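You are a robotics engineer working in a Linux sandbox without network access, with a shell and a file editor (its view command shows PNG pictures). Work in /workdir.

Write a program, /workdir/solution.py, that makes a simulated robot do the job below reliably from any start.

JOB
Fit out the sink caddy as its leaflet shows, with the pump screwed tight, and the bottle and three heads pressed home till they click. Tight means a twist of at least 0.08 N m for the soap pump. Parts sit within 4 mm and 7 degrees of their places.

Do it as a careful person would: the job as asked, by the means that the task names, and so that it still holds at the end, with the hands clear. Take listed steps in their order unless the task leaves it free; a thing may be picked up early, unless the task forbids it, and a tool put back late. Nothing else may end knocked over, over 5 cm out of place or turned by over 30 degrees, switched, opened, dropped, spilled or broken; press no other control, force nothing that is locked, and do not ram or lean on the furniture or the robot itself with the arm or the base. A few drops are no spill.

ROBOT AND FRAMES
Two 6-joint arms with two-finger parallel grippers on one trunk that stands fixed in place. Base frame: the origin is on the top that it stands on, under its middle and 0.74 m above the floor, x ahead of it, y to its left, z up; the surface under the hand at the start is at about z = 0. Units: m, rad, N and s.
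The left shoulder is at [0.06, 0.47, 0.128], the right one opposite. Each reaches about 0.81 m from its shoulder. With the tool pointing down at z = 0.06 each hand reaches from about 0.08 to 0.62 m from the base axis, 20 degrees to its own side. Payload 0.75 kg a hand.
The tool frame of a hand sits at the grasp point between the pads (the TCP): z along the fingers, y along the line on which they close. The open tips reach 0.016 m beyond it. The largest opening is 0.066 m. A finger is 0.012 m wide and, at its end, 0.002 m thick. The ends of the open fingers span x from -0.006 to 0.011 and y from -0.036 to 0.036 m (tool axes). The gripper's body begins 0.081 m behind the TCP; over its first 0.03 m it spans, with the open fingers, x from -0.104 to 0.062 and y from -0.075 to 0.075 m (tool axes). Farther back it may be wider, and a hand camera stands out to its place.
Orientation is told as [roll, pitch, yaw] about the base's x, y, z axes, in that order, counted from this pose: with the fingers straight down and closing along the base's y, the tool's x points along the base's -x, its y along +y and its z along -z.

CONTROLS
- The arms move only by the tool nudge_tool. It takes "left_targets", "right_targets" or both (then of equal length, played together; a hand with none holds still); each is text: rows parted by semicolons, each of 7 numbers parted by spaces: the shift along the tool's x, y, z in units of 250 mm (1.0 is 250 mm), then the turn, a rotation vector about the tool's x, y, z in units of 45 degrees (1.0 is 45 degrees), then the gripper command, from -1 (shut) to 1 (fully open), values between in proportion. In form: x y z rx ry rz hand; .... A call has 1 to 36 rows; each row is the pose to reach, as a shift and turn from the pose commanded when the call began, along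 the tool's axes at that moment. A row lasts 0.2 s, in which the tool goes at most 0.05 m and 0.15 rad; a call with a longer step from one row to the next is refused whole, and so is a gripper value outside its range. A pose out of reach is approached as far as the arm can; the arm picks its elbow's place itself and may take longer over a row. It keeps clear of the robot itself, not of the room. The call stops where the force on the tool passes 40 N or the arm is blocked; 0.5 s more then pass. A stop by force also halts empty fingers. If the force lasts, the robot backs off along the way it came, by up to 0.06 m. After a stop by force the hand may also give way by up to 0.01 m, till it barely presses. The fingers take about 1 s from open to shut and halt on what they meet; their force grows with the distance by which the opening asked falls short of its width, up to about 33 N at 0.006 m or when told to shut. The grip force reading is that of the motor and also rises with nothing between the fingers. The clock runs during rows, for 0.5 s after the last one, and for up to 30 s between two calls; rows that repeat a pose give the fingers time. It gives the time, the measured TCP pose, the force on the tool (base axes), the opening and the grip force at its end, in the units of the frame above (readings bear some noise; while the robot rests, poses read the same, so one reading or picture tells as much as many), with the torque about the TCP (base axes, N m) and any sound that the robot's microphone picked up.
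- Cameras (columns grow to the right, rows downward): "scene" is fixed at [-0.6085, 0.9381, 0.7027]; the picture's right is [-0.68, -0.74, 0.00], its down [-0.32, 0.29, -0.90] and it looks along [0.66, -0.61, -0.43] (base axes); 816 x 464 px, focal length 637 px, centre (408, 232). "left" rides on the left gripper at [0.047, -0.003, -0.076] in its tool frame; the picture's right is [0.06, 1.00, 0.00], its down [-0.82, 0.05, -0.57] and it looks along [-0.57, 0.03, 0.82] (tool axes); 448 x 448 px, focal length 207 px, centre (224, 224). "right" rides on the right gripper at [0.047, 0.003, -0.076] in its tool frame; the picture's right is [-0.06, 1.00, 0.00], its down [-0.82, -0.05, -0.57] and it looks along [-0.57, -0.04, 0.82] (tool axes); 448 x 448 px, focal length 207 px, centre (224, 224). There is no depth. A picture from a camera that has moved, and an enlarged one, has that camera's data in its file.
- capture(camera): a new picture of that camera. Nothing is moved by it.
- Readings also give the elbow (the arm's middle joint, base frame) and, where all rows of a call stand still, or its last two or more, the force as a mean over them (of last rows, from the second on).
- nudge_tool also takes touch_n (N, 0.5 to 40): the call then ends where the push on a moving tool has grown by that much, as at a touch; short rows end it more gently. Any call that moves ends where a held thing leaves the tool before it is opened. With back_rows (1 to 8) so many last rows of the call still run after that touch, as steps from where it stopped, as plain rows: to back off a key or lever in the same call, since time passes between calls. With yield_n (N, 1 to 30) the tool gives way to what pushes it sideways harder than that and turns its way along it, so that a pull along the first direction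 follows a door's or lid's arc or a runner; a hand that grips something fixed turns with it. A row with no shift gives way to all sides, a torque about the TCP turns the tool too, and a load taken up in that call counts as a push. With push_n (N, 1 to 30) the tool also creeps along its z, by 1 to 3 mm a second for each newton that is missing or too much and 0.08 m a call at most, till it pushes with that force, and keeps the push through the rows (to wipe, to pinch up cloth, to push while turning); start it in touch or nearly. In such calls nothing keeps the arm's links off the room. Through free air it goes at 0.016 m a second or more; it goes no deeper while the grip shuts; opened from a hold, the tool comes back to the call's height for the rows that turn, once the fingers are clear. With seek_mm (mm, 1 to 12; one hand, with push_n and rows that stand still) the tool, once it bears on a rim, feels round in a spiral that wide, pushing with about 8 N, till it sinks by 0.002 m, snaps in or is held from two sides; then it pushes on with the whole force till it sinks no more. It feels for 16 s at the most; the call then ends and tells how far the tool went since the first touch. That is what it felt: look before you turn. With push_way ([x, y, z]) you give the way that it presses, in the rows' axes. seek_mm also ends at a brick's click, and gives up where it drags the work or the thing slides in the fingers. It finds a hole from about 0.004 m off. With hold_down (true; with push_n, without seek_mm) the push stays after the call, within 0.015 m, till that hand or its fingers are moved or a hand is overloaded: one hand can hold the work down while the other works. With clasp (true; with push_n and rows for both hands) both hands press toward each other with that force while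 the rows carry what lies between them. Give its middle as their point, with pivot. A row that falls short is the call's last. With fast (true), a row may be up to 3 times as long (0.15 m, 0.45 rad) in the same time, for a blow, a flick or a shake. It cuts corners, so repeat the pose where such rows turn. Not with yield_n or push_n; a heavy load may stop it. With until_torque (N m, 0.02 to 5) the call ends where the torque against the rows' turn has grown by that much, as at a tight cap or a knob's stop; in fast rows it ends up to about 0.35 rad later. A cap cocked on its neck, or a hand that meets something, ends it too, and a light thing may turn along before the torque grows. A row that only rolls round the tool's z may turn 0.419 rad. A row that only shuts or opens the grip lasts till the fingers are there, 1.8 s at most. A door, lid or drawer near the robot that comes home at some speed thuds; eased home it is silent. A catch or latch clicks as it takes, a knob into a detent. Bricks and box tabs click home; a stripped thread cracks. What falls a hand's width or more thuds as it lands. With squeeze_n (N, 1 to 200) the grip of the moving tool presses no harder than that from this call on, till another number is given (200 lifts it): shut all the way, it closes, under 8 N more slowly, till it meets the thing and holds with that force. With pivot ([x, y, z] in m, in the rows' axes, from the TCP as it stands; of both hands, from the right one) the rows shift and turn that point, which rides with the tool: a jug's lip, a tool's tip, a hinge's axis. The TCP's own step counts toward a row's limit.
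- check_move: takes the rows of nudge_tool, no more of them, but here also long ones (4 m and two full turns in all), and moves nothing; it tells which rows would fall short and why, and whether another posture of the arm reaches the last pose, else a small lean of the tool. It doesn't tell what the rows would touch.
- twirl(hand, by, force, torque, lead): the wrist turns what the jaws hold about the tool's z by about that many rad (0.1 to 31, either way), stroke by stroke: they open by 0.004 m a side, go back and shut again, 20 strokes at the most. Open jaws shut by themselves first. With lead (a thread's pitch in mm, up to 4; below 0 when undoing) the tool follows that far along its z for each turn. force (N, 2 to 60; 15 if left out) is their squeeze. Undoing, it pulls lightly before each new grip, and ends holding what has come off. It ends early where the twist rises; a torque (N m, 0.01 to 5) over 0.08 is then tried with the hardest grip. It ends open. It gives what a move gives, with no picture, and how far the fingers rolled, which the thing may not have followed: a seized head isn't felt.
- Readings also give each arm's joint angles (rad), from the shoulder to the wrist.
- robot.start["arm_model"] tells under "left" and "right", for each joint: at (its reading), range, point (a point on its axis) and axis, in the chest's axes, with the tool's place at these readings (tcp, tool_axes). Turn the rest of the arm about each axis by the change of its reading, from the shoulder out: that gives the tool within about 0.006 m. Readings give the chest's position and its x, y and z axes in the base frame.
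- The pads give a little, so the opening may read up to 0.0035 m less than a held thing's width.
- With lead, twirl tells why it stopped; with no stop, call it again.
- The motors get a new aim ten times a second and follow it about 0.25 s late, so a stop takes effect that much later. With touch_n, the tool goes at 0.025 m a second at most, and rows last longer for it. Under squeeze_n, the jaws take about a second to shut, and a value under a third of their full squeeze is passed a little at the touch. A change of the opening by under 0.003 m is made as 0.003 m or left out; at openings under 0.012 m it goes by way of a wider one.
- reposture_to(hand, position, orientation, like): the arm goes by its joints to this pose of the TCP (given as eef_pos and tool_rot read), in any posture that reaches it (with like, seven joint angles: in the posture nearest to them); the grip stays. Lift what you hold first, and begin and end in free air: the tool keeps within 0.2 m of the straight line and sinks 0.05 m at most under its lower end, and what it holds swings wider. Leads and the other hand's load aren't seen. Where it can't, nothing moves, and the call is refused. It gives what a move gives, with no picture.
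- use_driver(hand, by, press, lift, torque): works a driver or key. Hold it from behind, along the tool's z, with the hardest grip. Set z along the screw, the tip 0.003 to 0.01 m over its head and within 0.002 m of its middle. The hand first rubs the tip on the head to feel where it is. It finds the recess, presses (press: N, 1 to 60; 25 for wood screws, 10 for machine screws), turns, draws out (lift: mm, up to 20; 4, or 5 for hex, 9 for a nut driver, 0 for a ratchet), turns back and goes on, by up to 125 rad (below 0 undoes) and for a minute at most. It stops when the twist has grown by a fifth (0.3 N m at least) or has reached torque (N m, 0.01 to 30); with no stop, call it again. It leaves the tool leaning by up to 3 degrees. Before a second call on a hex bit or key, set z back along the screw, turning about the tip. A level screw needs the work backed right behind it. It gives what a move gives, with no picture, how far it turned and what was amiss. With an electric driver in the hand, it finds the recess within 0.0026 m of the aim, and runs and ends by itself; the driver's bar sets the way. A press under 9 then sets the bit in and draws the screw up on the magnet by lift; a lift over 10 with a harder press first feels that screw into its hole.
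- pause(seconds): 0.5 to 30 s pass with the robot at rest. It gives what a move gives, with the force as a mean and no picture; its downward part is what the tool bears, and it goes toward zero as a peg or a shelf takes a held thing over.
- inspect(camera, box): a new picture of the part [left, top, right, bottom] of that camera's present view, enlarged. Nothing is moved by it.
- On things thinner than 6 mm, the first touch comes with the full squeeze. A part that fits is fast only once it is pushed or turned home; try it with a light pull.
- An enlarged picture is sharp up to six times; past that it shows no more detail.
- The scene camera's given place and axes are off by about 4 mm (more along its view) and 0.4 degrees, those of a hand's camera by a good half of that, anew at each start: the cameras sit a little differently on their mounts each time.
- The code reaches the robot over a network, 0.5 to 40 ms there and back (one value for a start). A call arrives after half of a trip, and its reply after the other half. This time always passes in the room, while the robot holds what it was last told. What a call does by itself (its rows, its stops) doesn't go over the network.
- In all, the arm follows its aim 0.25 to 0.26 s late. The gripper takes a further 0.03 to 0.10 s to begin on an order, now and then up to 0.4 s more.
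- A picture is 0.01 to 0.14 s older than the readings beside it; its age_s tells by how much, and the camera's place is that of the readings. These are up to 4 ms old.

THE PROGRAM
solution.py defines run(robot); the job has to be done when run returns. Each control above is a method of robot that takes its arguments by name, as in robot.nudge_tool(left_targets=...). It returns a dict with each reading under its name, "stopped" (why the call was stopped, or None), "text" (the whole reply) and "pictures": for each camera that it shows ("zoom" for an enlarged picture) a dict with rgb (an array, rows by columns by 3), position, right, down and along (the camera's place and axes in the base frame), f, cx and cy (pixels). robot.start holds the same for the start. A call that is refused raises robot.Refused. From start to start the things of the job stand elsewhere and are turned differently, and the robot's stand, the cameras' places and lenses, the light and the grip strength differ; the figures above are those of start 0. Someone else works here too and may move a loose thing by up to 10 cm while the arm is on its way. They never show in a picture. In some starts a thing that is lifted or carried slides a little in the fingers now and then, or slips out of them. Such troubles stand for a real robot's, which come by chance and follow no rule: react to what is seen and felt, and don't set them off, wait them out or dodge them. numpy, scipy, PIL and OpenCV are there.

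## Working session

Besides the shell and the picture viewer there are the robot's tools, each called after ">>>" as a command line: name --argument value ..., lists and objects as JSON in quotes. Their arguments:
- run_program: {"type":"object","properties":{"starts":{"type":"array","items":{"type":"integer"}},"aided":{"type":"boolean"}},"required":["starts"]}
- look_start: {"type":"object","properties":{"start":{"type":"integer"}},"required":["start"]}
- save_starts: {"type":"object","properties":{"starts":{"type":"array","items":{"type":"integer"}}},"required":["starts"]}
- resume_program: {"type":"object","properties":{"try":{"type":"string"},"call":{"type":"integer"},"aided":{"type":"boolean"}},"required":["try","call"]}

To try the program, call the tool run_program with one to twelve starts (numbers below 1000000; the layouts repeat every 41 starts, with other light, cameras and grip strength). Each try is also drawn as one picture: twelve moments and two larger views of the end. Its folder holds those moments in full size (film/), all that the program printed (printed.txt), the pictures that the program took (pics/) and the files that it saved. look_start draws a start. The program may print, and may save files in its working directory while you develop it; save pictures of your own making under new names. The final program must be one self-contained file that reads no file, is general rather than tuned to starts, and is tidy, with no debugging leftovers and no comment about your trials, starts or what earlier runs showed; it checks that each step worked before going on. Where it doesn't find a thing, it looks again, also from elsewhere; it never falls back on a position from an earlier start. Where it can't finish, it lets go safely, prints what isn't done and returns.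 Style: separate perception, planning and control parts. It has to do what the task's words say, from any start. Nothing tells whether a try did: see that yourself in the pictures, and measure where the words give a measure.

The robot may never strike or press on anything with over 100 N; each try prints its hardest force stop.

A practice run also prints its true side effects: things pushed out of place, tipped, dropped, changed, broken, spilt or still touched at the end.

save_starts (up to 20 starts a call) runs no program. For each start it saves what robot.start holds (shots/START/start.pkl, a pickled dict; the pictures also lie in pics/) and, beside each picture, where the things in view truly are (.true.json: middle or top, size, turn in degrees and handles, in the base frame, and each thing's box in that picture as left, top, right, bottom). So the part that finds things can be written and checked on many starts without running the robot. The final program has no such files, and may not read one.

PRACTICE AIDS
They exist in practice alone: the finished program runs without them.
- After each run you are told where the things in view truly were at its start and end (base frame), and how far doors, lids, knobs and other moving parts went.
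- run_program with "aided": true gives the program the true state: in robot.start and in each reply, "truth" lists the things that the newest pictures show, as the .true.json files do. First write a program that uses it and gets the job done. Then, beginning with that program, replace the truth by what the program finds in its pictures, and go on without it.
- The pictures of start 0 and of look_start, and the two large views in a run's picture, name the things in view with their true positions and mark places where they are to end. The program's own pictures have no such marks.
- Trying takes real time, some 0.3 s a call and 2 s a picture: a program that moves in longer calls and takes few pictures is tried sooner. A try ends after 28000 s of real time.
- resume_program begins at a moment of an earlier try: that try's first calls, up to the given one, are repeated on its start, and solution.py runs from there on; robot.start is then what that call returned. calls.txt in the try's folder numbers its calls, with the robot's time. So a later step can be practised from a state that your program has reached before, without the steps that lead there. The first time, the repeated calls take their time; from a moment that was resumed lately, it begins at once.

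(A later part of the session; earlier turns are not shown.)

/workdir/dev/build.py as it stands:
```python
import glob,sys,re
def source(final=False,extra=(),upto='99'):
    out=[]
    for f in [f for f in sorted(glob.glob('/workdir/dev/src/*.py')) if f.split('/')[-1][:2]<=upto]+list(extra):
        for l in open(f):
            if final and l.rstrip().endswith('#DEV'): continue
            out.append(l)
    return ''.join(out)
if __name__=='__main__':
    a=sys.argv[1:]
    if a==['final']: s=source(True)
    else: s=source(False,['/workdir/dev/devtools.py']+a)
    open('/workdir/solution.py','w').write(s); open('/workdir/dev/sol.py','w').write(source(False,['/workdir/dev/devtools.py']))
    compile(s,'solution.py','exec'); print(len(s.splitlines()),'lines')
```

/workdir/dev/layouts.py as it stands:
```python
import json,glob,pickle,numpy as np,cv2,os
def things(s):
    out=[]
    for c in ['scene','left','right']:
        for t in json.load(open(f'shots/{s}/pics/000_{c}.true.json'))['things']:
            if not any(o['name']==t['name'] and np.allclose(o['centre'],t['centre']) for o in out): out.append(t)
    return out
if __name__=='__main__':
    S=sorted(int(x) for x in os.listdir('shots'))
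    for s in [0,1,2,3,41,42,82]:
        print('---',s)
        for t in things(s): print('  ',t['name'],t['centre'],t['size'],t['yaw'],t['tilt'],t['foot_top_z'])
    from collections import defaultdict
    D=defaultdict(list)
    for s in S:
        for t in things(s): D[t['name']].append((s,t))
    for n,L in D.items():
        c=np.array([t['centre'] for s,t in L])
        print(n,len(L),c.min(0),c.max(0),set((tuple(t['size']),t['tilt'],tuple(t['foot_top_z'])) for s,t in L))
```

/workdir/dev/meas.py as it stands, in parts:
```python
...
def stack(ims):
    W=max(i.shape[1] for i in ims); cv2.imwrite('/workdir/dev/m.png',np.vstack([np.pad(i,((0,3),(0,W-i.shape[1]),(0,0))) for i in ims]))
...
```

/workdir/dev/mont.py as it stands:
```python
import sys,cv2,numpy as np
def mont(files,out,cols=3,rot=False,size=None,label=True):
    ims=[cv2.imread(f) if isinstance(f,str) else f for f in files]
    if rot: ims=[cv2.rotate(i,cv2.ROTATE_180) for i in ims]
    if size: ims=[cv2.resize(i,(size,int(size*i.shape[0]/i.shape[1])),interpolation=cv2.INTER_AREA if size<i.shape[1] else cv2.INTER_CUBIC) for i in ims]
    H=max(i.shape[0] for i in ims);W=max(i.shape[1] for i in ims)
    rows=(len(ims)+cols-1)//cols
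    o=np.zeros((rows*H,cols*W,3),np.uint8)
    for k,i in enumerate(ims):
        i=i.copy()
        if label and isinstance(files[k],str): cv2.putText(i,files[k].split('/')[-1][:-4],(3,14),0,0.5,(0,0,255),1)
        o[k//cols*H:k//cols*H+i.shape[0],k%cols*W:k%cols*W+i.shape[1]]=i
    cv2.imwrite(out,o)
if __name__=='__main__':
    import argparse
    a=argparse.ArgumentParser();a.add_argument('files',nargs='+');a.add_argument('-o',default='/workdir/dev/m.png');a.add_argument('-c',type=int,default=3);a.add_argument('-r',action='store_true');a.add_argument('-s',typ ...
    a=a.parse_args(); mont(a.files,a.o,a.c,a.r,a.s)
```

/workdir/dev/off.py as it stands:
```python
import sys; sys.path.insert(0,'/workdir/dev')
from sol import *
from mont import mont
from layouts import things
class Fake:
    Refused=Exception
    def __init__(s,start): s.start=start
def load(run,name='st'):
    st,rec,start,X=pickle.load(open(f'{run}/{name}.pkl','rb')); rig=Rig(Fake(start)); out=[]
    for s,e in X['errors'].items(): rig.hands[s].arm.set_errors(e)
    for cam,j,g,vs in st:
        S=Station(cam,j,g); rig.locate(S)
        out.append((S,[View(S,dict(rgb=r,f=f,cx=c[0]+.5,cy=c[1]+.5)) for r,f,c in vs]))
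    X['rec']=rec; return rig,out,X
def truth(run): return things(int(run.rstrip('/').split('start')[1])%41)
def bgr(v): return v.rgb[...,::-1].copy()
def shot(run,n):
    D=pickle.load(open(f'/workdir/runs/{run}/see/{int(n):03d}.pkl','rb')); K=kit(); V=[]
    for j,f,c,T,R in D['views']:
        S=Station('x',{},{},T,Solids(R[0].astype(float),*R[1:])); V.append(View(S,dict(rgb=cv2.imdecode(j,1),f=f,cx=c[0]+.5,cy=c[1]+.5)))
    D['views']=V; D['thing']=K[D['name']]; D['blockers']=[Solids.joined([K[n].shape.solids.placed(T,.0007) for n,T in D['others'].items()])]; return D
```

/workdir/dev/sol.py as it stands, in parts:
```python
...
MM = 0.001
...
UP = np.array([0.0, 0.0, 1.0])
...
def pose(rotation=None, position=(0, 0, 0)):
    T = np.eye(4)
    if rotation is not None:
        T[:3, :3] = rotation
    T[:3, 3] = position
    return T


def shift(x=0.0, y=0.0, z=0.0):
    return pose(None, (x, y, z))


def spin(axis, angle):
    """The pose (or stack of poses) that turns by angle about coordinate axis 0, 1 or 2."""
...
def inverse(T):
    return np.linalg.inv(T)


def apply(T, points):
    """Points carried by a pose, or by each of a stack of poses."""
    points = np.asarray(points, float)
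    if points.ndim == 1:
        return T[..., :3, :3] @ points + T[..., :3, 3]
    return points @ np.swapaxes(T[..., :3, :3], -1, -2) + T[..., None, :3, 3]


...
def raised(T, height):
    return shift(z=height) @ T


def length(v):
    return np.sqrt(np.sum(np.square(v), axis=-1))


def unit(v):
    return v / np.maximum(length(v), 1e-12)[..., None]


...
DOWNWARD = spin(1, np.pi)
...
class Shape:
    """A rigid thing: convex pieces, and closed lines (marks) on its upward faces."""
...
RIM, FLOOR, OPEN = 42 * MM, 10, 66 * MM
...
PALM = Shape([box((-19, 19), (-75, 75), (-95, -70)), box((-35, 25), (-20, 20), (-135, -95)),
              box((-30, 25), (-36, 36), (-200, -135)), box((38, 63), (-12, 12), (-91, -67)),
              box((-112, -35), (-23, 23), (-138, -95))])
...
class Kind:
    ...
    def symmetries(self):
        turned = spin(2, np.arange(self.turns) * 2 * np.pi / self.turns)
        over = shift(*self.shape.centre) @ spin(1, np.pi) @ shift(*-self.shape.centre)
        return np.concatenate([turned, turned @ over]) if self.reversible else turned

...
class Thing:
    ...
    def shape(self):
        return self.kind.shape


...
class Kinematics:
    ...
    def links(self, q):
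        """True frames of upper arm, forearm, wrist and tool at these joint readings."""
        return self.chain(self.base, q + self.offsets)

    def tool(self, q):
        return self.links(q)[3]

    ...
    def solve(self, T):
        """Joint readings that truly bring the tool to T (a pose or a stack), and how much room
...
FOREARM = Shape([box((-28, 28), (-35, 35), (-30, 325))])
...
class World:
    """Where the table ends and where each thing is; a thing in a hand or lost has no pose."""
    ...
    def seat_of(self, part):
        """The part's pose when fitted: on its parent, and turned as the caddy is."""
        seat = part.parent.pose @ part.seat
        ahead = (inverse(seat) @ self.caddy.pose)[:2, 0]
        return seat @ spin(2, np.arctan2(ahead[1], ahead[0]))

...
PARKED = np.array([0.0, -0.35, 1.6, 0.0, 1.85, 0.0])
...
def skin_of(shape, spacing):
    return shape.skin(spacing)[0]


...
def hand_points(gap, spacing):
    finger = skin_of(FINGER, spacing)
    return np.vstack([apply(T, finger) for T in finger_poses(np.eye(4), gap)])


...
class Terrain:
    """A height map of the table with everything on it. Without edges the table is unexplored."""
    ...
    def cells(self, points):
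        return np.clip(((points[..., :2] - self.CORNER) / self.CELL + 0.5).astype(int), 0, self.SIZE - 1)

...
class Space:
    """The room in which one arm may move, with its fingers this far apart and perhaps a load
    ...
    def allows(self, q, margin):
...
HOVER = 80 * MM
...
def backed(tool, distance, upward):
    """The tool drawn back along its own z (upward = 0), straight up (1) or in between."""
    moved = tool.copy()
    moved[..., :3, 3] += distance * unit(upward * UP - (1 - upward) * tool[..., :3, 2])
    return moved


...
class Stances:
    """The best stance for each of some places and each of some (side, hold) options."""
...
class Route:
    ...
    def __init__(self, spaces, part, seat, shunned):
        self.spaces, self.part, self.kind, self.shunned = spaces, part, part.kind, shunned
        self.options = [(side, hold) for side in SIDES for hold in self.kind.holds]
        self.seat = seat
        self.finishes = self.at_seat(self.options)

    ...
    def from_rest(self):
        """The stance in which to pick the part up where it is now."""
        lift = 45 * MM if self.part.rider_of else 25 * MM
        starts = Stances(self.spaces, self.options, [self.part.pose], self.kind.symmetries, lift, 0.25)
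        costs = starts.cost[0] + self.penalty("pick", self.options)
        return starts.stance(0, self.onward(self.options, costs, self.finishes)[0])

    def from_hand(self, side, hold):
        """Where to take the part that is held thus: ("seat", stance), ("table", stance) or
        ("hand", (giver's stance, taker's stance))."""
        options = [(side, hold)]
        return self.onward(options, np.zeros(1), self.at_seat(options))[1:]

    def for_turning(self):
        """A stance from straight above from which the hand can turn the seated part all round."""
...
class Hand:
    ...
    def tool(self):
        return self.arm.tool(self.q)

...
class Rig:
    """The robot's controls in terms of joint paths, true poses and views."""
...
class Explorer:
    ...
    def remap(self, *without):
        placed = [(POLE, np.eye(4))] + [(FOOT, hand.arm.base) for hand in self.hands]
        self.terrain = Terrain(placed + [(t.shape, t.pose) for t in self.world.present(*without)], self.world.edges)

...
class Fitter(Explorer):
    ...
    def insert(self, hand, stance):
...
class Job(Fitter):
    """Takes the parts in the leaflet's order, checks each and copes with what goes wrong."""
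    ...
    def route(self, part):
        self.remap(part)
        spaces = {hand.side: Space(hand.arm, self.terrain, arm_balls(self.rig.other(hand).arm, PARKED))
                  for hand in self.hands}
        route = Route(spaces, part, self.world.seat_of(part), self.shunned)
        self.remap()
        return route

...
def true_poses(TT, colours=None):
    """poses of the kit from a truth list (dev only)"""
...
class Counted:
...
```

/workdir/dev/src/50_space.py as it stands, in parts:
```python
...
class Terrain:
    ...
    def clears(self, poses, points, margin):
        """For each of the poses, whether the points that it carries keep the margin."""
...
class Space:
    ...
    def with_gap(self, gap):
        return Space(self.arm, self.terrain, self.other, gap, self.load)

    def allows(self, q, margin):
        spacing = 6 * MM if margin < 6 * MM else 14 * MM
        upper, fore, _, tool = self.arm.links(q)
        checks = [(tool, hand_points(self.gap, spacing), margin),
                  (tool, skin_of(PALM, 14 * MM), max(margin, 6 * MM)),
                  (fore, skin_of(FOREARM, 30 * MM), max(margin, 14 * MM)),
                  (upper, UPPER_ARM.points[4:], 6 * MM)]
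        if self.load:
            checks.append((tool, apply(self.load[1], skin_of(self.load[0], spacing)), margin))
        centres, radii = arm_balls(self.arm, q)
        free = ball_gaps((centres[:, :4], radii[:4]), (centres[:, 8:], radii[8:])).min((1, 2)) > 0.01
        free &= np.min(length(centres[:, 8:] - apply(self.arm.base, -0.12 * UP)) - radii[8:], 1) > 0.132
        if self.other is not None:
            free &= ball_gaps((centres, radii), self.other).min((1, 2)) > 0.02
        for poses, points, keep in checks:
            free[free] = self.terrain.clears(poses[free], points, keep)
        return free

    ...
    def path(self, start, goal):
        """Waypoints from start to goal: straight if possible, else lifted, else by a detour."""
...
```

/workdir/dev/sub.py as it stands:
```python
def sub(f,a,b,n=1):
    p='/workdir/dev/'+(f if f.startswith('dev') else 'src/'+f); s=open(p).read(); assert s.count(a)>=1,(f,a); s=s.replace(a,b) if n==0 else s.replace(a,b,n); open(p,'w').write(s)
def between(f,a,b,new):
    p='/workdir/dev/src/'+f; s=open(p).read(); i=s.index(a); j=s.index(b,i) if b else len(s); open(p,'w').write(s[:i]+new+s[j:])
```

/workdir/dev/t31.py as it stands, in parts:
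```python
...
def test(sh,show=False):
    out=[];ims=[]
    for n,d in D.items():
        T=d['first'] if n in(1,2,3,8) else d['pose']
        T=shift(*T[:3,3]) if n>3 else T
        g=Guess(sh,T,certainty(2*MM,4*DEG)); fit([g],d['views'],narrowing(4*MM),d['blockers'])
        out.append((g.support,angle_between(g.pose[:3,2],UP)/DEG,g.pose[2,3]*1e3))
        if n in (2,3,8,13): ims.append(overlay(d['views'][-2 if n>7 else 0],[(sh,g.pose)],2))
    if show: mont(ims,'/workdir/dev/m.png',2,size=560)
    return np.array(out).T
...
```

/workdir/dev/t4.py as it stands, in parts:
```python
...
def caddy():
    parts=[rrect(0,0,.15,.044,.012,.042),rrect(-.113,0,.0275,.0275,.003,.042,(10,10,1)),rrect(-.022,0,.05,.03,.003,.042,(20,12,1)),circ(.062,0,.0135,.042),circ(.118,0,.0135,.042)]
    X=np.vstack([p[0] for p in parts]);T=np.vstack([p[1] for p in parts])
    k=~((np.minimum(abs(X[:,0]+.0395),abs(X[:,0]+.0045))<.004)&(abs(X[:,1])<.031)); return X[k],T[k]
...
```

```bash
cd /workdir && cat > dev/t20.py <<'E'
from off import *
import sol
sol.LOG=lambda *a:None
def setup(s,flip=None):
    start=pickle.load(open(f'/workdir/shots/{s}/start.pkl','rb')); job=Job(Counted(Fake(start))); W=job.world; P=true_poses(things(s)); rng=np.random.default_rng(s)
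    W.edges=(-0.66,0.7)
    for n,T in P.items():
        if n in('pump','bottle','cup head') and (rng.random()<.5 if flip is None else flip): c=apply(T,W.things[n].shape.centre); T=shift(*c)@spin(2,np.pi)@shift(*-c)@T
        W.things[n].pose=T
        if 'divider' in n: W.things[n].rider_of=W.block
    for h in job.hands: h.q=PARKED
    return job
lean=lambda st:'%s%d'%(st.side[0],np.degrees(np.arccos(min(1,-st.tool[2,2]))))+("'" if st.upward else '')+('!' if st.cost>1.3 else '')
def sim(s,flip=None,until=None):
    job=setup(s,flip); W=job.world; out=[]; t0=time.time()
    if W.caddy.pose is None: return print(s,'no caddy')
    for p in W.parts:
        if p.name==until: return job
        seat=W.seat_of(p); txt=''
        if p.pose is None: p.pose=seat; out.append('?'); continue
        try:
            held=None
            for k in range(8):
                if held is None: st=job.route(p).from_rest(); txt+=lean(st); held=(st.side,st.hold); p.pose=p.rider_of=None
                what,st=job.route(p).from_hand(*held)
                if what=='seat': txt+='>'+lean(st); break
                if what=='table': txt+='>'+lean(st)+'_'; p.pose=st.place; held=None
                else: txt+='>'+lean(st[0])+'='+lean(st[1]); held=(st[1].side,st[1].hold)
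            p.pose=seat; p.rider_of=p.parent
            if p.name=='pump': txt+=' T'; txt+=lean(job.route(p).for_turning())
        except Trouble as e: txt+='FAIL'
        p.pose=seat; p.rider_of=p.parent; out.append(txt)
    print(s,'%.0fs'%(time.time()-t0),' | '.join(out),flush=True)
if __name__=='__main__':
    fl={'0':False,'1':True}.get(os.environ.get('FLIP'))
    for s in map(int,sys.argv[1:]): sim(s,fl)
E
(FLIP=0 python3 dev/t20.py $(seq 0 2 40) > /tmp/a.txt 2>&1 & FLIP=0 python3 dev/t20.py $(seq 1 2 40) > /tmp/b.txt 2>&1; wait); sort -n /tmp/a.txt /tmp/b.txt
```

```text
0 16s l0>l0 | l0>l0 | FAIL | l48>l41 Tl0 | l0>l0 | r14>r14 | r0>r0 | r14>r14 | r20>r70! | l36>l53_l0>l0 | l20>l70_l14>l14 | l36>l53_l0>l0
1 18s l29>l29 | l41>l41! | l48'>l41 | l20>l70! Tl0 | r14'>r14 | r0>r0 | r0>r0 | r0>r0 | r20>r70 | l36>l53_l14>l14 | r0>r0_r48>r41_r0>r0 | r36>r53_r0>r0
2 14s l0>l0 | l0>l0 | r48>r41 | FAIL | r14>r14 | r30>r30 | r41>r41 | r30>r30 | r20>r70! | l36>l53_l14>l14 | l36>l53_l0>l0 | l36>l53_l0>l0
3 18s l0>l0 | l0>l0 | l47>l42 | l0>l0_l48>l41 Tl0 | l30>l30 | r14>r14 | r0>r0 | r14>r14 | l20>l70! | r36'>r53_l0>l0 | l36>l53_l0>l0 | l20'>l70_l0>l0
4 19s l0>l0 | l0>l0 | l0>l0_l48>l41 | l20>l70! Tr0 | r0>r0 | r30>r30 | r0>r0_l0>l0 | ? | FAIL | l36>l53_l0>l0 | l20>l70_l14>l14 | l36>l53_l0>l0
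5 15s l30>l30 | l30>l30 | l0>l0_l47>l42 | FAIL | l42>l42 | r0>r0 | r0>r0 | r0>r0 | r48>r41 | l36>l53_r14>r14 | l36>l53_r0>r0 | l36>l53_r0>r0
6 15s l0>l0 | l0>l0 | l0>l0_l47>l42 | l20>l70! Tl0 | l0>l0 | r14>r14 | r0>r0 | r14>r14 | r36>r53 | l36>l53_l0>l0 | l36>l53_l14>l14 | l36>l53_l0>l0
7 18s l29>l29 | l42>l42! | r36>r53 | r0>r0_r48>r41 TFAIL | r14>r14 | r0>r0 | r0>r0 | r0>r0 | r48>r41 | l36>l53_l14>l14 | r0>r0_r48>r41_r14>r14 | l35>l54_r0>r0
8 18s l30>l30 | l14>l14 | l47>l42 | l48>l41 Tr0 | l41>l41 | r30>r30 | r0>r0_l0>l0 | l14>l14 | r36>r53 | l20>l70_r14>r14 | r36>r53_r14>r14 | FAIL
9 14s l0>l0 | l0>l0 | l36>l53 | l20>l70! Tl0 | r30>r30 | r0>r0 | r0>r0 | r0>r0 | r20>r70 | l35>l54_l0>l0 | l36>l53_l14>l14 | FAIL
10 12s l29>l29 | l14>l14 | l48>l41 | r48>r41 Tr0 | r0>r0 | r14>r14 | r30>r30 | r30>r30 | FAIL | l36>l53_r0>r0 | l36>l53_r14>r14 | l36>l53_r14>r14
11 18s l14>l14 | l30>l30 | r48>r41 | l20>l70! Tl0 | r0>r0_l0>l0 | r0>r0 | r0>r0 | r0>r0 | r20>r70 | l36>l53_l14>l14 | FAIL | r36>r53_r0>r0
12 16s l42>l42 | l29>l29 | r47>r42 | r20>r70! Tr0 | r0>r0 | r30>r30 | r14>r14_l0>l0 | r30>r30 | r36>r53 | l48>l41_r14>r14 | l36>l53_r14>r14 | FAIL
13 18s l14>l14 | l29>l29 | l20>l70! | l20>l70! Tl0 | r30>r30 | r0>r0 | r0>r0 | r14>r14 | r20>r70 | l36>l53_l14>l14 | l36>l53_l14>l14 | l36>l53_r0>r0
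14 19s l0>l0 | l0>l0 | l20>l70! | l0>l0_l48>l41 Tl0 | r0>r0_l0>l0 | r14>r14 | r14>r14 | r14>r14 | r48>r41 | l36>l53_l0>l0 | l36>l53_l14>l14 | l36>l53_l14>l14
15 16s l0>l0 | l0>l0 | l36>l53 | l20>l70! TFAIL | r14>r14 | r0>r0 | r0>r0 | r0>r0 | r0>r0_r48>r41 | l36>l53_l0>l0 | l20>l70_l14>l14 | l36>l53_l0>l0
16 18s l41'>l41 | l14>l14 | l0>l0_l47>l42 | r20>r70! Tr0 | r0>r0 | r0>r0 | r14>r14 | r0>r0 | l20>l70! | l36>l53_r0>r0 | l35>l54_r14>r14 | l36>l53_r0>r0
17 14s l0>l0 | l0>l0 | r48>r41 | l0>l0_l20>l70! Tr0 | r0>r0 | r30>r30 | r42>r42 | r30>r30 | r36>r53 | l20>l70_l0>l0 | l20>l70_l0>l0 | l20>l70_l0>l0
18 14s l14>l14 | l41>l41 | l20>l70! | l48>l41 Tl0 | l0>l0 | r0>r0 | r0>r0 | r0>r0 | r48>r41 | l35>l54_l14>l14 | l36>l53_r14>r14 | l35>l54_r0>r0
19 16s l14>l14 | l29>l29 | l36>l53 | l20>l70! Tl0 | r30>r30 | r0>r0 | r0>r0 | r0>r0 | r0>r0_r48>r41 | l36>l53_l0>l0 | l36>l53_l14>l14 | l36>l53_r0>r0
20 19s l29>l29 | l29>l29 | l20>l70! | l20>l70! Tr0 | r14>r14 | r0>r0 | r0>r0 | r0>r0 | r20'>r70 | l36>l53_r0>r0 | r20>r70_r14>r14 | l36>l53_r0>r0
21 20s l0>l0 | l0>l0 | l48>l41 | l0>l0_l48>l41 Tl0 | l14>l14 | r0>r0 | r0>r0 | l0>l0 | r48'>r41 | l0>l0_l36>l53_l0>l0 | l20>l70_l14>l14 | l0>l0_l48>l41_l0>l0
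22 11s l29>l29 | l41>l41 | r35>r54 | l20>l70! Tl0 | l14>l14 | r0>r0 | r0>r0 | ? | r48>r41 | l20>l70_l14>l14 | l36>l53_r14>r14 | FAIL
23 19s l42>l42=r41>r41 | l41>l41 | l47>l42_r0>r0 | l36>l53! Tr0 | r0>r0 | r30>r30 | r29>r29 | r30>r30 | r20'>r70! | l48>l41_r0>r0 | r36>r53_r14>r14 | r36>r53_r14>r14
24 17s l42>l42=r41>r41 | l41>l41=r41>r41 | r47>r42 | l0>l0_r48>r41 Tr0 | r0>r0 | r14>r14 | r29>r29 | r14>r14 | r48>r41 | r20>r70_r0>r0 | l36>l53_r14>r14 | l35>l54_r0>r0
25 15s l14>l14 | l14>l14 | l0>l0_l47>l42 | r48>r41 Tr0 | r0>r0 | r30>r30 | r42>r42 | l0>l0 | FAIL | l36>l53_r0>r0 | l20>l70_r14>r14 | l36>l53_l0>l0
26 24s l14>l14 | l0>l0 | l60>l29 | l35>l54! Tl0 | r0>r0_l14>l14 | r53>r53 | r14>r14_l0>l0 | l0>l0 | r20'>r70! | l36'>l53_l14>l14 | l36>l53_l0>l0 | ?
27 18s FAIL | l42>l42 | r0>r0_r47>r42 | r20>r70! Tr0 | r0>r0 | r0>r0 | r0>r0 | r0>r0 | r48>r41 | l36>l53_r0>r0 | l35>l54_r14>r14 | l36>l53_r0>r0
28 12s l14>l14 | l29>l29 | r48>r41 | l20>l70! TFAIL | r29>r29 | r0>r0 | r0>r0 | r0>r0 | r36>r53 | l35>l54_r14>r14 | l36>l53_r0>r0 | l20>l70_r0>r0
29 16s l14>l14 | l29>l29 | r20>r70'! | l0>l0_l48>l41 Tl0 | l14>l14' | r0>r0 | r0>r0 | r0>r0 | r36>r53 | l20>l70_l0>l0 | l36>l53_l14>l14 | l36>l53_r14>r14
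30 12s l14>l14 | l29>l29 | l48>l41 | l20>l70! Tl0 | r14>r14 | r0>r0 | r0>r0 | r0>r0 | r48>r41 | FAIL | l36>l53_l14>l14 | r20>r70_r0>r0
31 12s l29>l29 | l41>l41 | l48>l41 | l20>l70! TFAIL | r14>r14 | r0>r0 | r0>r0 | r0>r0 | r48>r41 | r20>r70_r0>r0 | l36>l53_r14>r14 | l36>l53_r0>r0
32 14s l14>l14 | l29>l29 | l0>l0_l47>l42 | FAIL | r14>r14 | r0>r0 | r0>r0 | r0>r0 | r20>r70 | l36>l53_l14>l14 | l14>l14 | ?
33 12s l14>l14 | l29>l29 | r48>r41 | l48>l41 Tl0 | r14>r14 | r0>r0 | r0>r0 | r0>r0 | r48>r41 | l36>l53_l14>l14 | l36>l53_r0>r0 | r36>r53_r0>r0
34 14s l0>l0 | l14>l14 | l47>l42 | l20>l70! Tl0 | l14>l14 | r0>r0 | r0>r0 | r0>r0 | r48'>r41 | l35>l54_l0>l0 | l20>l70_l14>l14 | l36>l53_l14>l14
35 17s l41>l41=r41>r41 | l41>l41=r41>r41 | r47>r42 | l0>l0_r48>r41 Tr0 | r0>r0 | r0>r0 | r14>r14 | r0>r0 | r35>r54 | l36>l53_r0>r0 | r36>r53_r14>r14 | l20>l70_r0>r0
36 17s l42>l42=r41>r41 | l42>l42=r41>r41 | r36>r53 | ? | r0>r0 | r0>r0 | r0>r0 | r0>r0 | r48>r41 | l35>l54_r0>r0 | r20>r20_r48>r41_r14>r14 | l36>l53_r0>r0
37 12s l0>l0 | l0>l0 | l20'>l70! | r48>r41 Tl0 | l0>l0 | r0>r0 | r0>r0 | ? | r48>r41 | l36>l53_l0>l0 | l20>l70_l14>l14 | l36>l53_l0>l0
38 14s l0>l0 | l0>l0 | l20>l70! | l20>l70! Tl0 | l30>l30 | r0>r0 | r0>r0 | r14>r14 | r48>r41 | l36>l53_l0>l0 | l36>l53_l14>l14 | l36>l53_l14>l14
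39 23s l0>l0 | l0>l0 | l20>l70_l14>l14 | l0>l0_l48>l41 Tr0 | l0>l0 | r30>r30 | r14>r14_l0>l0 | r30>r30 | r0>r0_l48>l41 | l36>l53_l0>l0 | l36>l53_l14>l14 | l35>l54_l0>l0
40 15s l41>l41 | l29>l29 | r20>r70! | l20>l70! Tr0 | r0>r0 | r0>r0 | r14>r14 | r14>r14 | r36>r53 | l36>l53_r14>r14 | l36>l53_r14>r14 | l20>l70_r14>r14
```

```bash
cd /workdir && (FLIP=1 python3 dev/t20.py $(seq 0 2 40) > /tmp/a1.txt 2>&1 & FLIP=1 python3 dev/t20.py $(seq 1 2 40) > /tmp/b1.txt 2>&1; wait); sort -n /tmp/a1.txt /tmp/b1.txt | grep FAIL | awk -F'|' '{split($1,a," "); printf "%s:",a[1]; for(i=1;i<=NF;i++) if($i~/FAIL/) printf " [%d]%s",i,$i; print ""}'
cat > dev/t34.py <<'E'
from t20 import *
def plan_view(job,part,size=300):
    T=job.terrain; c=T.cells(apply(part.pose,part.shape.centre)); job.remap(); H=job.terrain.heights
    im=cv2.applyColorMap(np.clip(H/0.13*255,0,255).astype(np.uint8),cv2.COLORMAP_VIRIDIS); im=cv2.copyMakeBorder(im,100,100,100,100,0)
    return cv2.resize(im[c[0]+25:c[0]+175,c[1]+25:c[1]+175][::-1,::-1],(size,size),interpolation=0)
ims=[]
for a in sys.argv[1:]:
    s,i,f=map(int,a.split(':')); name=[t.name for t in World().parts][i-1]; job=sim(s,bool(f),name); p=job.world.things[name]; R=job.route(p)
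    st=Stances(R.spaces,R.options,[p.pose],p.kind.symmetries,0.025,0.25)
    reach=[]
    for side,hold in R.options:
        t=p.pose@p.kind.symmetries@hold.tool; t=t[(t[:,2,2]<-.3)&(np.abs(t[:,2,1])<.14)]
        if len(t):
            q,room=R.spaces[side].arm.solve(t); fr=Space(R.spaces[side].arm,Terrain([],(-1,1)),None,hold.gap).allows(q,0.0015)
            reach+=['%s%d%s'%(side[0],np.degrees(np.arccos(min(1,-x[2,2]))),'' if k else 's') for x,r,k in zip(t,room,fr) if r>0.03]
    print(a,name,(apply(p.pose,p.shape.centre)*1e3).round(),'picks',np.isfinite(st.cost).sum(),'finishes',np.isfinite(R.finishes.cost).sum(),'reach',' '.join(reach))
    im=plan_view(job,p); cv2.putText(im,a+' '+name,(5,20),0,.6,(255,255,255),1); ims.append(im)
mont(ims,'/workdir/dev/m.png',5,size=300)
E
rm dev/m.png; python3 dev/t34.py 0:3:0 2:4:0 4:9:0 5:4:0 8:12:0 9:12:0 10:9:0 11:11:0 12:12:0 22:12:0 25:9:0 27:1:0 30:10:0 32:4:0 0:9:1
```

```text
0: [3] FAIL 
2: [4] FAIL 
5: [4] FAIL 
7: [4] r48>r41 TFAIL 
8: [3] FAIL  [12] FAIL
9: [4] FAIL  [12] FAIL
11: [11] FAIL 
12: [12] FAIL
15: [4] l20>l70! TFAIL 
17: [4] FAIL 
22: [12] FAIL
23: [3] FAIL 
25: [9] FAIL 
27: [1]27 13s FAIL  [4] FAIL 
28: [4] l48>l41 TFAIL 
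30: [10] FAIL 
31: [4] l0>l0_l48>l41 TFAIL 
34: [4] FAIL 
38: [3] FAIL 
0:3:0 bottle [212. 497.  27.] picks 0 finishes 10 reach l0s l20s l35s l47s l59s l60s l48s l36s l20s l0s
2:4:0 pump [354. 308.  17.] picks 0 finishes 18 reach l0 l20 l35 l47s l59s l60s l48 l36 l20 l0
4:9:0 cup head [273. -90.  20.] picks 0 finishes 15 reach l20 l35 l47s l59s l60s l48 l36 l20 r0 r20 r35 r47s r59s r60s r48 r36 r20 r0
5:4:0 pump [448. 174.  17.] picks 0 finishes 18 reach l0 l20 l35 l47s l59s l60s l48 l36 l20 l0
8:12:0 red pad [218. -96.  13.] picks 12 finishes 0 reach l0 l20 l35 l47s l59s l60s l48 l36 l20 l0 r0 r20 r35 r20 r0
9:12:0 red pad [405. -14.  13.] picks 0 finishes 3 reach l0 l20 l35 l47s l59s l60s l48 l36 l20 l0 r0 r0 r20 r35 r47s r59s r60s r48 r36 r20 r0 r0
10:9:0 cup head [ 191. -330.   20.] picks 0 finishes 19 reach r0s r0s
11:11:0 yellow pad [448.  73.  13.] picks 0 finishes 3 reach l0 l0 l20 l35 l47s l59s l60s l48 l36 l20 l0 l0
12:12:0 red pad [326.  50.  13.] picks 14 finishes 0 reach l0 l0 l20 l20 l35 l35 l47s l59s l60s l48 l36 l36 l20 l20 l0 l0 r0 r20 r35 r47s r59s r60s r48 r36 r20 r0
22:12:0 red pad [453.  15.  13.] picks 0 finishes 2 reach l0 l20 l35 l47s l59s l60s l48 l36 l20 l0 r20 r35 r47s r59s r60s r48 r36 r20
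25:9:0 cup head [ 173. -348.   20.] picks 0 finishes 17 reach r0s r20s r35s r47s r59s r60s r48s r36s r20s r0s
27:1:0 first divider [399. 213.  32.] picks 5 finishes 13 reach l42 l30 l30 l14 l14 l0 l0 l14 l14 l29 l29 l41 l42 l41
30:10:0 blue pad [618. 263.  13.] picks 0 finishes 4 reach l0 l20 l35 l47s l48 l36 l20 l0
32:4:0 pump [413. -15.  17.] picks 0 finishes 21 reach l0 l20 l35 l36 l20 l0 r0 r0
0:9:1 cup head [ 237. -346.   20.] picks 7 finishes 19 reach r0 r20 r35 r47s r59s r60s r48 r36 r20 r0
```

View /workdir/dev/m.png

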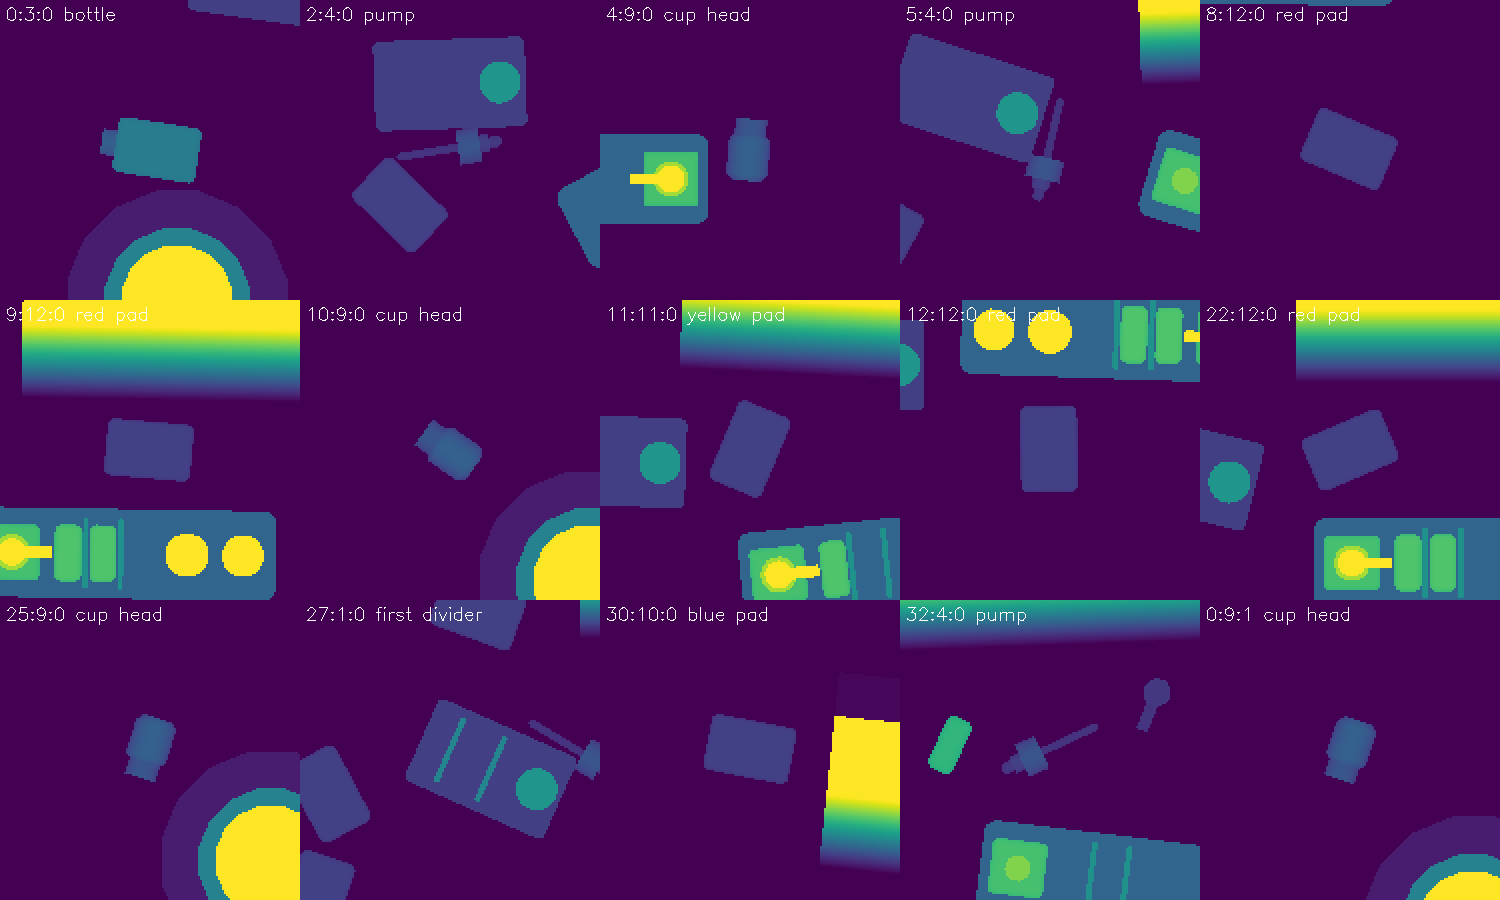

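```bash
cd /workdir && cat > dev/t33.py <<'E'
from off import *
from scipy.optimize import minimize
out,start,aims=pickle.load(open('/workdir/runs/032_start0/probe.pkl','rb')); rig=Rig(Fake(start))
B,OK,FB,FO=pickle.load(open('/tmp/f.pkl','rb'))
def T(L): return np.array([inverse(shift(*rig.hands[s].arm.shoulder))@rig.hands[s].arm.tool(q) for s,q in L])
kb=FB[:,5]>40; TB=T(B)[kb]; TO=T(OK); QB=np.array([q for s,q in B])[kb]; QO=np.array([q for s,q in OK])
k=(length(TO[:,:2,3])<0.27)&(TO[:,2,3]>-0.12); TO=TO[k]; QO=QO[k]
groups=[hand_points(OPEN,.012)]+[skin_of(Shape([p]),.018) for p in PALM.pieces]
def rz(Ts):
    return [(length(c[...,:2]),c[...,2]) for c in (apply(Ts,g)/MM for g in groups)]
RB,RO=rz(TB),rz(TO)
def gap(R,p):
    r1,r2,top,r3,top3=p[:5]; n=unit(np.array([top+128,r1-r2])); o=[]
    for k,(rad,z) in enumerate(R):
        cone=np.maximum((rad-r1)*n[0]+(z+128)*n[1],z-top).min(1); col=np.maximum(rad-r3,z-top3).min(1)
        o+= [cone-p[5+k],col-p[5+k]]
    return np.stack(o,1)
p0=np.r_[140,90,-50,60,40,np.zeros(6)]
for free in (5,11):
    def loss(x):
        p=np.r_[x,p0[free:]]; b=gap(RB,p).min(1); o=gap(RO,p).min(1)
        return 2*np.sum(np.logaddexp(0,b/3))+np.sum(np.logaddexp(0,-o/3))+1e-3*np.sum((p-p0)**2)
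    r=minimize(loss,p0[:free],method='Powell',options=dict(maxiter=8)); p=np.r_[r.x,p0[free:]]; np.set_printoptions(precision=0); print(r.fun,p)
    fb=gap(RB,p).min(1); fo=gap(RO,p).min(1)
    print('B',np.percentile(fb,[0,5,25,50,75,90,95,99,100]),np.bincount(gap(RB,p).argmin(1)));print('OK',np.percentile(fo,[0,.2,1,2,5,10,20]),len(fo))
np.set_printoptions(precision=2)
for i in np.argsort(-fb)[:12]: print(fb[i].round(),QB[i],(TB[i,:3,3]*1e3).round(),gap(RB,p)[i].round())
print()
for i in np.argsort(fo)[:12]: print(fo[i].round(),QO[i],(TO[i,:3,3]*1e3).round(),gap(RO,p)[i].round())
E
cd dev && time python3 t33.py
```

```text
345.4839650978849 [112. 116. -41.  49.  59.   0.   0.   0.   0.   0.   0.]
B [-33. -17. -10.  -5.  -2.   3.   8.  16.  28.] [96 34 13  6  0  0  1  0  3  2 17  6]
OK [-16.  -7.  -3.  -1.   4.   9.  18.] 2751
332.71926068838627 [119. 120. -35.  53.  68.  -4.  -8.  -0.  -5.  -9.  -8.]
B [-36. -16. -10.  -5.  -2.   3.   7.  16.  30.] [105  33  10   5   0   0   1   0   3   1  17   3]
OK [-19.  -8.  -3.  -0.   4.   9.  19.] 2751
30.0 [-1.41  0.22  2.5   0.96  1.37  1.04] [ 185. -133.  -76.] [ 41. 109.  35. 103.  63. 130.  66. 134. 120. 188.  30.  96.]
18.0 [ 0.91  0.11  2.43 -0.58  1.25 -1.89] [184.  69. -97.] [ 47. 115.  55. 123.  61. 129.  77. 145. 129. 196.  18.  81.]
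16.0 [-1.05  0.    2.48  0.34  1.17  1.93] [ 130.  103. -105.] [ 16.  84.  34.  90.  43. 111.  68. 125. 100. 167.  29.  85.]
12.0 [ 1.14 -0.14  2.42 -0.31  1.43 -1.91] [ 115. -107.  -51.] [ 12.  76.  58.  82.  64. 109.  95. 125.  91. 159.  61.  92.]
10.0 [ 1.35  0.11  2.33  0.18  1.79 -1.86] [ -9. 117. -27.] [ 10.  39.  55.  92.  64. 132.  97. 164.  53. 121.  89. 143.]
9.0 [-0.22 -0.02  2.55  0.8   1.62  2.52] [135. 116. -16.] [  9.  77.  18.  85.  48.  89.  53. 112.  92. 160.  57.  29.]
9.0 [-0.08 -0.1   2.47 -0.28  1.85  0.22] [64. 59.  0.] [ 14.   9.  31.  71.  46.  82.  77. 121. 101.  48.  53. 122.]
9.0 [ 0.07 -0.12  2.69 -0.82  1.16 -2.51] [134. 124. -82.] [  9.  76.  15.  83.  13.  77.  31.  89.  89. 157.  19.  12.]
8.0 [ 0.48 -0.47  2.55 -0.37  1.75  0.17] [ 85. -35.   7.] [ 17.   8.  59.  40.  82.  44. 112.  72. 115.  23.  72. 101.]
7.0 [-0.98 -0.55  2.53  0.32  1.95 -1.03] [66. -8. 35.] [ 38.   7.  67.  31. 114.  39. 134.  67. 118.  18. 111.  77.]
5.0 [-0.47 -0.48  2.54  0.01  1.48  1.56] [ 93.  44. -31.] [  5.  16.  61.  16.  84.  68. 120.  74.  71.  80.  89.  77.]
4.0 [-0.88  0.11  2.51  0.75  1.35  1.75] [192.  25. -77.] [ 37. 105.  50. 112.  42. 110.  61. 126. 116. 184.   4.  55.]

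-19.0 [ 0.1   0.31  2.41 -0.27  1.38  0.06] [ 119.   40. -118.] [-19.  48.  36. 103.  50. 117.  83. 151.  18.  85.  93. 160.]
-15.0 [-1.13 -0.51  2.48  0.13  1.82  0.59] [49. 45. 17.] [ 31. -15.  87.  32. 102.  42. 138.  77. 132.  35.  76.  87.]
-12.0 [-0.79 -0.57  2.43 -0.09  1.86 -1.92] [ 33. -58.  33.] [ 40. -12.  91.  42. 133.  54. 163.  85. 119.  72. 146.  60.]
-10.0 [-0.28 -0.55  2.43 -0.11  1.88 -1.93] [55. 38. 34.] [ 41. -10.  88.  42. 132.  51. 160.  87. 119.  74. 144.  58.]
-8.0 [ 0.43 -0.54  2.52  0.21  1.71  1.26] [ 45. -66.   2.] [ 11.  -8.  65.  20.  96.  49. 129.  66. 109.  60.  76.  61.]
-8.0 [0.57 0.01 2.52 0.44 1.44 1.55] [ 39. 127. -71.] [ -8.  50.  24.  56.  27.  87.  60. 109.  65. 133.  19.  79.]
-8.0 [-0.06 -0.61  2.66 -0.61  1.74 -2.11] [  32. -115.   13.] [ 16.  33.  43.  39.  89.  16. 109.  41.  97.  96.  84.  -8.]
-7.0 [-0.91 -0.27  2.52 -0.39  1.35 -0.46] [  21. -148.  -51.] [ -7.  50.  36.  55.  54.  91.  83.  98.  69.  84.  65. 133.]
-7.0 [ 1.59 -0.22  2.51 -0.2   1.23  1.55] [ 33. 148. -75.] [ -7.  57.  40.  56.  48. 106.  87. 110.  42. 110.  68. 128.]
-7.0 [-0.69 -0.04  2.75 -0.83  1.37  1.07] [-38. 157. -61.] [ -7.  60.   3.  70.   3.  63.  12.  77.   8.  34.  62. 129.]
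-7.0 [ 1.08 -0.07  2.48  0.29  1.31  0.49] [ 15. 147. -82.] [ -7.  61.  27.  74.  47. 108.  74. 122.  40.  94.  82. 149.]
-6.0 [ 0.99 -0.34  2.4  -0.11  1.96  1.32] [ 54. -46.  36.] [ 38.  -6.  64.  52. 112.  71. 131.  98. 117.  63. 110.  98.]
real	0m9.893s
user	0m9.978s
sys	0m0.080s
```

```bash
cd /workdir && python3 - <<'E'
import sys; sys.path.insert(0,'dev')
from sub import *
sub('50_space.py','''        free &= np.min(length(centres[:, 8:] - apply(self.arm.base, -0.12 * UP)) - radii[8:], 1) > 0.132
''','''        from_foot = np.min(length(centres[:, 8:] - apply(self.arm.base, -0.12 * UP)) - radii[8:], 1)
        free &= from_foot > min(0.1 + 5 * margin, 0.14)
''')
E
python3 dev/build.py
cat > dev/t35.py <<'E'
from t20 import *
def why(space,hold,t,lift):
    space=space.with_gap(hold.gap); q,room=space.arm.solve(t[None])
    if room[0]<=0.03: return None
    if space.arm.solve(raised(t,lift))[1]<=.03: return 'lift'
    def blocked(q,margin):
        up,fo,_,tool=space.arm.links(q); o=''
        for n,P,pts,m in [('F',tool,hand_points(space.gap,.006),margin)]+[('P%d'%k,tool,skin_of(S,.014),max(margin,.006)) for k,S in enumerate(PS)]+[('A',fo,skin_of(FOREARM,.03),.014)]:
            if not space.terrain.clears(P,pts,m)[0]: o+=n
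        return o or ('' if space.allows(q,margin)[0] else 'self')
    b=blocked(q,.0015)
    if b: return b
    r=[]
    for way in (0,.5,1):
        for d,m in ((HOVER,.005),(.045,.002),(.02,.0015)):
            q2,room=space.arm.solve(backed(t[None],d,way)); b='reach' if room[0]<=.02 else blocked(q2,m)
            if b: r.append('%d%s'%(d*1e3,b)); break
        else: return 'ok'
    return '/'.join(r)
PS=[Shape([p]) for p in PALM.pieces]
for a in sys.argv[1:]:
    s,i,f,*w=map(int,a.split(':')); name=[t.name for t in World().parts][i-1]; job=sim(s,bool(f),name); p=job.world.things[name]; R=job.route(p); o=[]
    for side,hold in R.options:
        t=(R.seat if w else p.pose)@p.kind.symmetries@hold.tool; t=t[(t[:,2,2]<-.3)&(np.abs(t[:,2,1])<.14)]
        for x in t:
            y=why(R.spaces[side],hold,x,.025+(p.entry if w else 0))
            if y: o.append('%s%d:%s'%(side[0],np.degrees(np.arccos(min(1,-x[2,2]))),y))
    print(a,name,' '.join(o))
E
python3 dev/t35.py 0:3:0 10:9:0 25:9:0 4:9:0 9:12:0 11:11:0 22:12:0 30:10:0 32:4:0 8:12:0:1 12:12:0:1 8:3:1 23:3:1 38:3:1
python3 - <<'E'
import sys; sys.path.insert(0,'/workdir/dev')
from t20 import *
for s in (7,15,28,31,1,2,3):
    job=sim(s,False,'pump head'); p=job.world.things['pump']; T=p.pose@shift(z=.005+.003+.082)@DOWNWARD
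    print(s,(T[:3,3]*1e3).round(),[(length(T[:2,3]-h.arm.shoulder[:2]).round(3),[h.arm.solve(raised(T,d))[1].round(2) for d in (0,.04,.08)]) for h in job.hands])
a=job.hands[0].arm; print(a.upper,a.fore,a.hand,a.crook)
E
```

```text
2473 lines
0:3:0 bottle l0:self l20:ok l35:ok l47:A l59:P4A l60:A l48:A l36:ok l20:ok l0:self
10:9:0 cup head r0:self r0:ok
25:9:0 cup head r0:ok r20:ok r35:ok r47:P4 r59:P4 r60:P3 r48:ok r36:ok r20:ok r0:ok
4:9:0 cup head l20:FP0 l35:FP0 l47:FP0P4 l59:FP0P4 l60:FP0P3 l48:FP0 l36:FP0 l20:FP0 r0:FP0 r20:FP0 r35:FP0 r47:FP0P4 r59:FP0P4 r60:FP0P3 r48:FP0 r36:FP0 r20:FP0 r0:FP0
9:12:0 red pad l0:P0 l20:P0 l35:P0 l47:P0P4 l59:FP0P4 l60:FP0P3 l48:P0 l36:P0 l20:P0 l0:P0 r0:lift r0:P0 r20:P0 r35:FP0 r47:FP0P4 r59:FP0P4 r60:FP0P3 r48:FP0 r36:FP0 r20:P0 r0:lift r0:P0
11:11:0 yellow pad l0:P4 l0:F l20:FP0 l35:FP0 l47:FP0P4 l59:FP0P4 l60:FP0P3 l48:FP0 l36:FP0 l20:FP0 l0:80reach/80reach/80reach l0:F
22:12:0 red pad l0:P0 l20:P0 l35:FP0P4 l47:FP0P1P4 l59:FP0P1P4 l60:FP0P1P3 l48:FP0P1P3 l36:FP0P3 l20:P0P3 l0:P0 r20:A r35:P0P4A r47:FP0P4A r59:FP0P2P4A r60:FP0P2P3A r48:FP0A r36:P0A r20:A
30:10:0 blue pad l0:lift l20:80reach/80reach/80reach l35:80reach/80reach/80reach l47:P4 l48:80reach/80reach/80reach l36:80reach/80reach/80reach l20:80reach/80reach/80reach l0:lift
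32:4:0 pump l0:80reach/80reach/80reach l20:FP0 l35:FP0P1P4 l36:FP0P1 l20:FP0 l0:80reach/80reach/80reach r0:80reach/80reach/80reach r0:80reach/80reach/80reach
8:12:0:1 red pad l70:P0P1P2P3P4 l54:P0P1P2P3P4A l42:P0P1P2P3A l30:P0P1P3 l14:P0P3 l0:lift l0:lift l14:P0P4 l29:P0P1P2P4 l41:P0P1P2P4A l53:P0P1P2P3P4A l70:P0P1P2P3P4 r70:P0P1P2P3P4A r54:P0P1P2P3 r42:P0P1P3 r30:P3 r14:lift r14:lift r29:P4 r41:P0P1P4 r53:P0P1P2P4 r70:P0P1P2P3P4A
12:12:0:1 red pad l70:P0P1P2P3P4 l54:P0P1P2P3P4A l42:P0P1P2P3 l30:P0P1P3 l14:lift l14:lift l29:P0P1P2P4 l41:P0P1P2P4 l53:P0P1P2P3P4A l70:P0P1P2P3P4 r70:P0P1P2P3P4A r54:P0P1P2P3 r42:P0P1P3 r30:P3 r14:lift r14:lift r29:P4 r41:P0P1P4 r53:P0P1P2P4 r70:P0P1P2P3P4A
8:3:1 bottle l0:self l0:ok
23:3:1 bottle l0:ok
38:3:1 bottle 
7 [350.  13. 121.] [(np.float64(0.541), [np.float64(0.45), np.float64(0.27), np.float64(-0.2)]), (np.float64(0.563), [np.float64(0.17), np.float64(-0.2), np.float64(-0.2)])]
15 [373.   5. 121.] [(np.float64(0.561), [np.float64(0.21), np.float64(-0.2), np.float64(-0.2)]), (np.float64(0.569), [np.float64(0.06), np.float64(-0.2), np.float64(-0.2)])]
28 [425.  50. 121.] [(np.float64(0.556), [np.float64(0.28), np.float64(0.0), np.float64(-0.2)]), (np.float64(0.635), [np.float64(-0.2), np.float64(-0.2), np.float64(-0.2)])]
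31 [335.   6. 121.] [(np.float64(0.54), [np.float64(0.46), np.float64(0.29), np.float64(-0.07)]), (np.float64(0.549), [np.float64(0.35), np.float64(0.15), np.float64(-0.2)])]
1 [325.   8. 121.] [(np.float64(0.533), [np.float64(0.53), np.float64(0.37), np.float64(0.11)]), (np.float64(0.547), [np.float64(0.39), np.float64(0.2), np.float64(-0.2)])]
2 [394. -50. 121.] [(np.float64(0.618), [np.float64(-0.2), np.float64(-0.2), np.float64(-0.2)]), (np.float64(0.537), [np.float64(0.49), np.float64(0.32), np.float64(0.02)])]
3 [316. 236. 121.] [(np.float64(0.347), [np.float64(0.67), np.float64(0.63), np.float64(0.61)]), (np.float64(0.751), [np.float64(-0.2), np.float64(-0.2), np.float64(-0.2)])]
0.3058651009840776 0.3000370310478358 0.19972428495303218 0.1959377232642595
```

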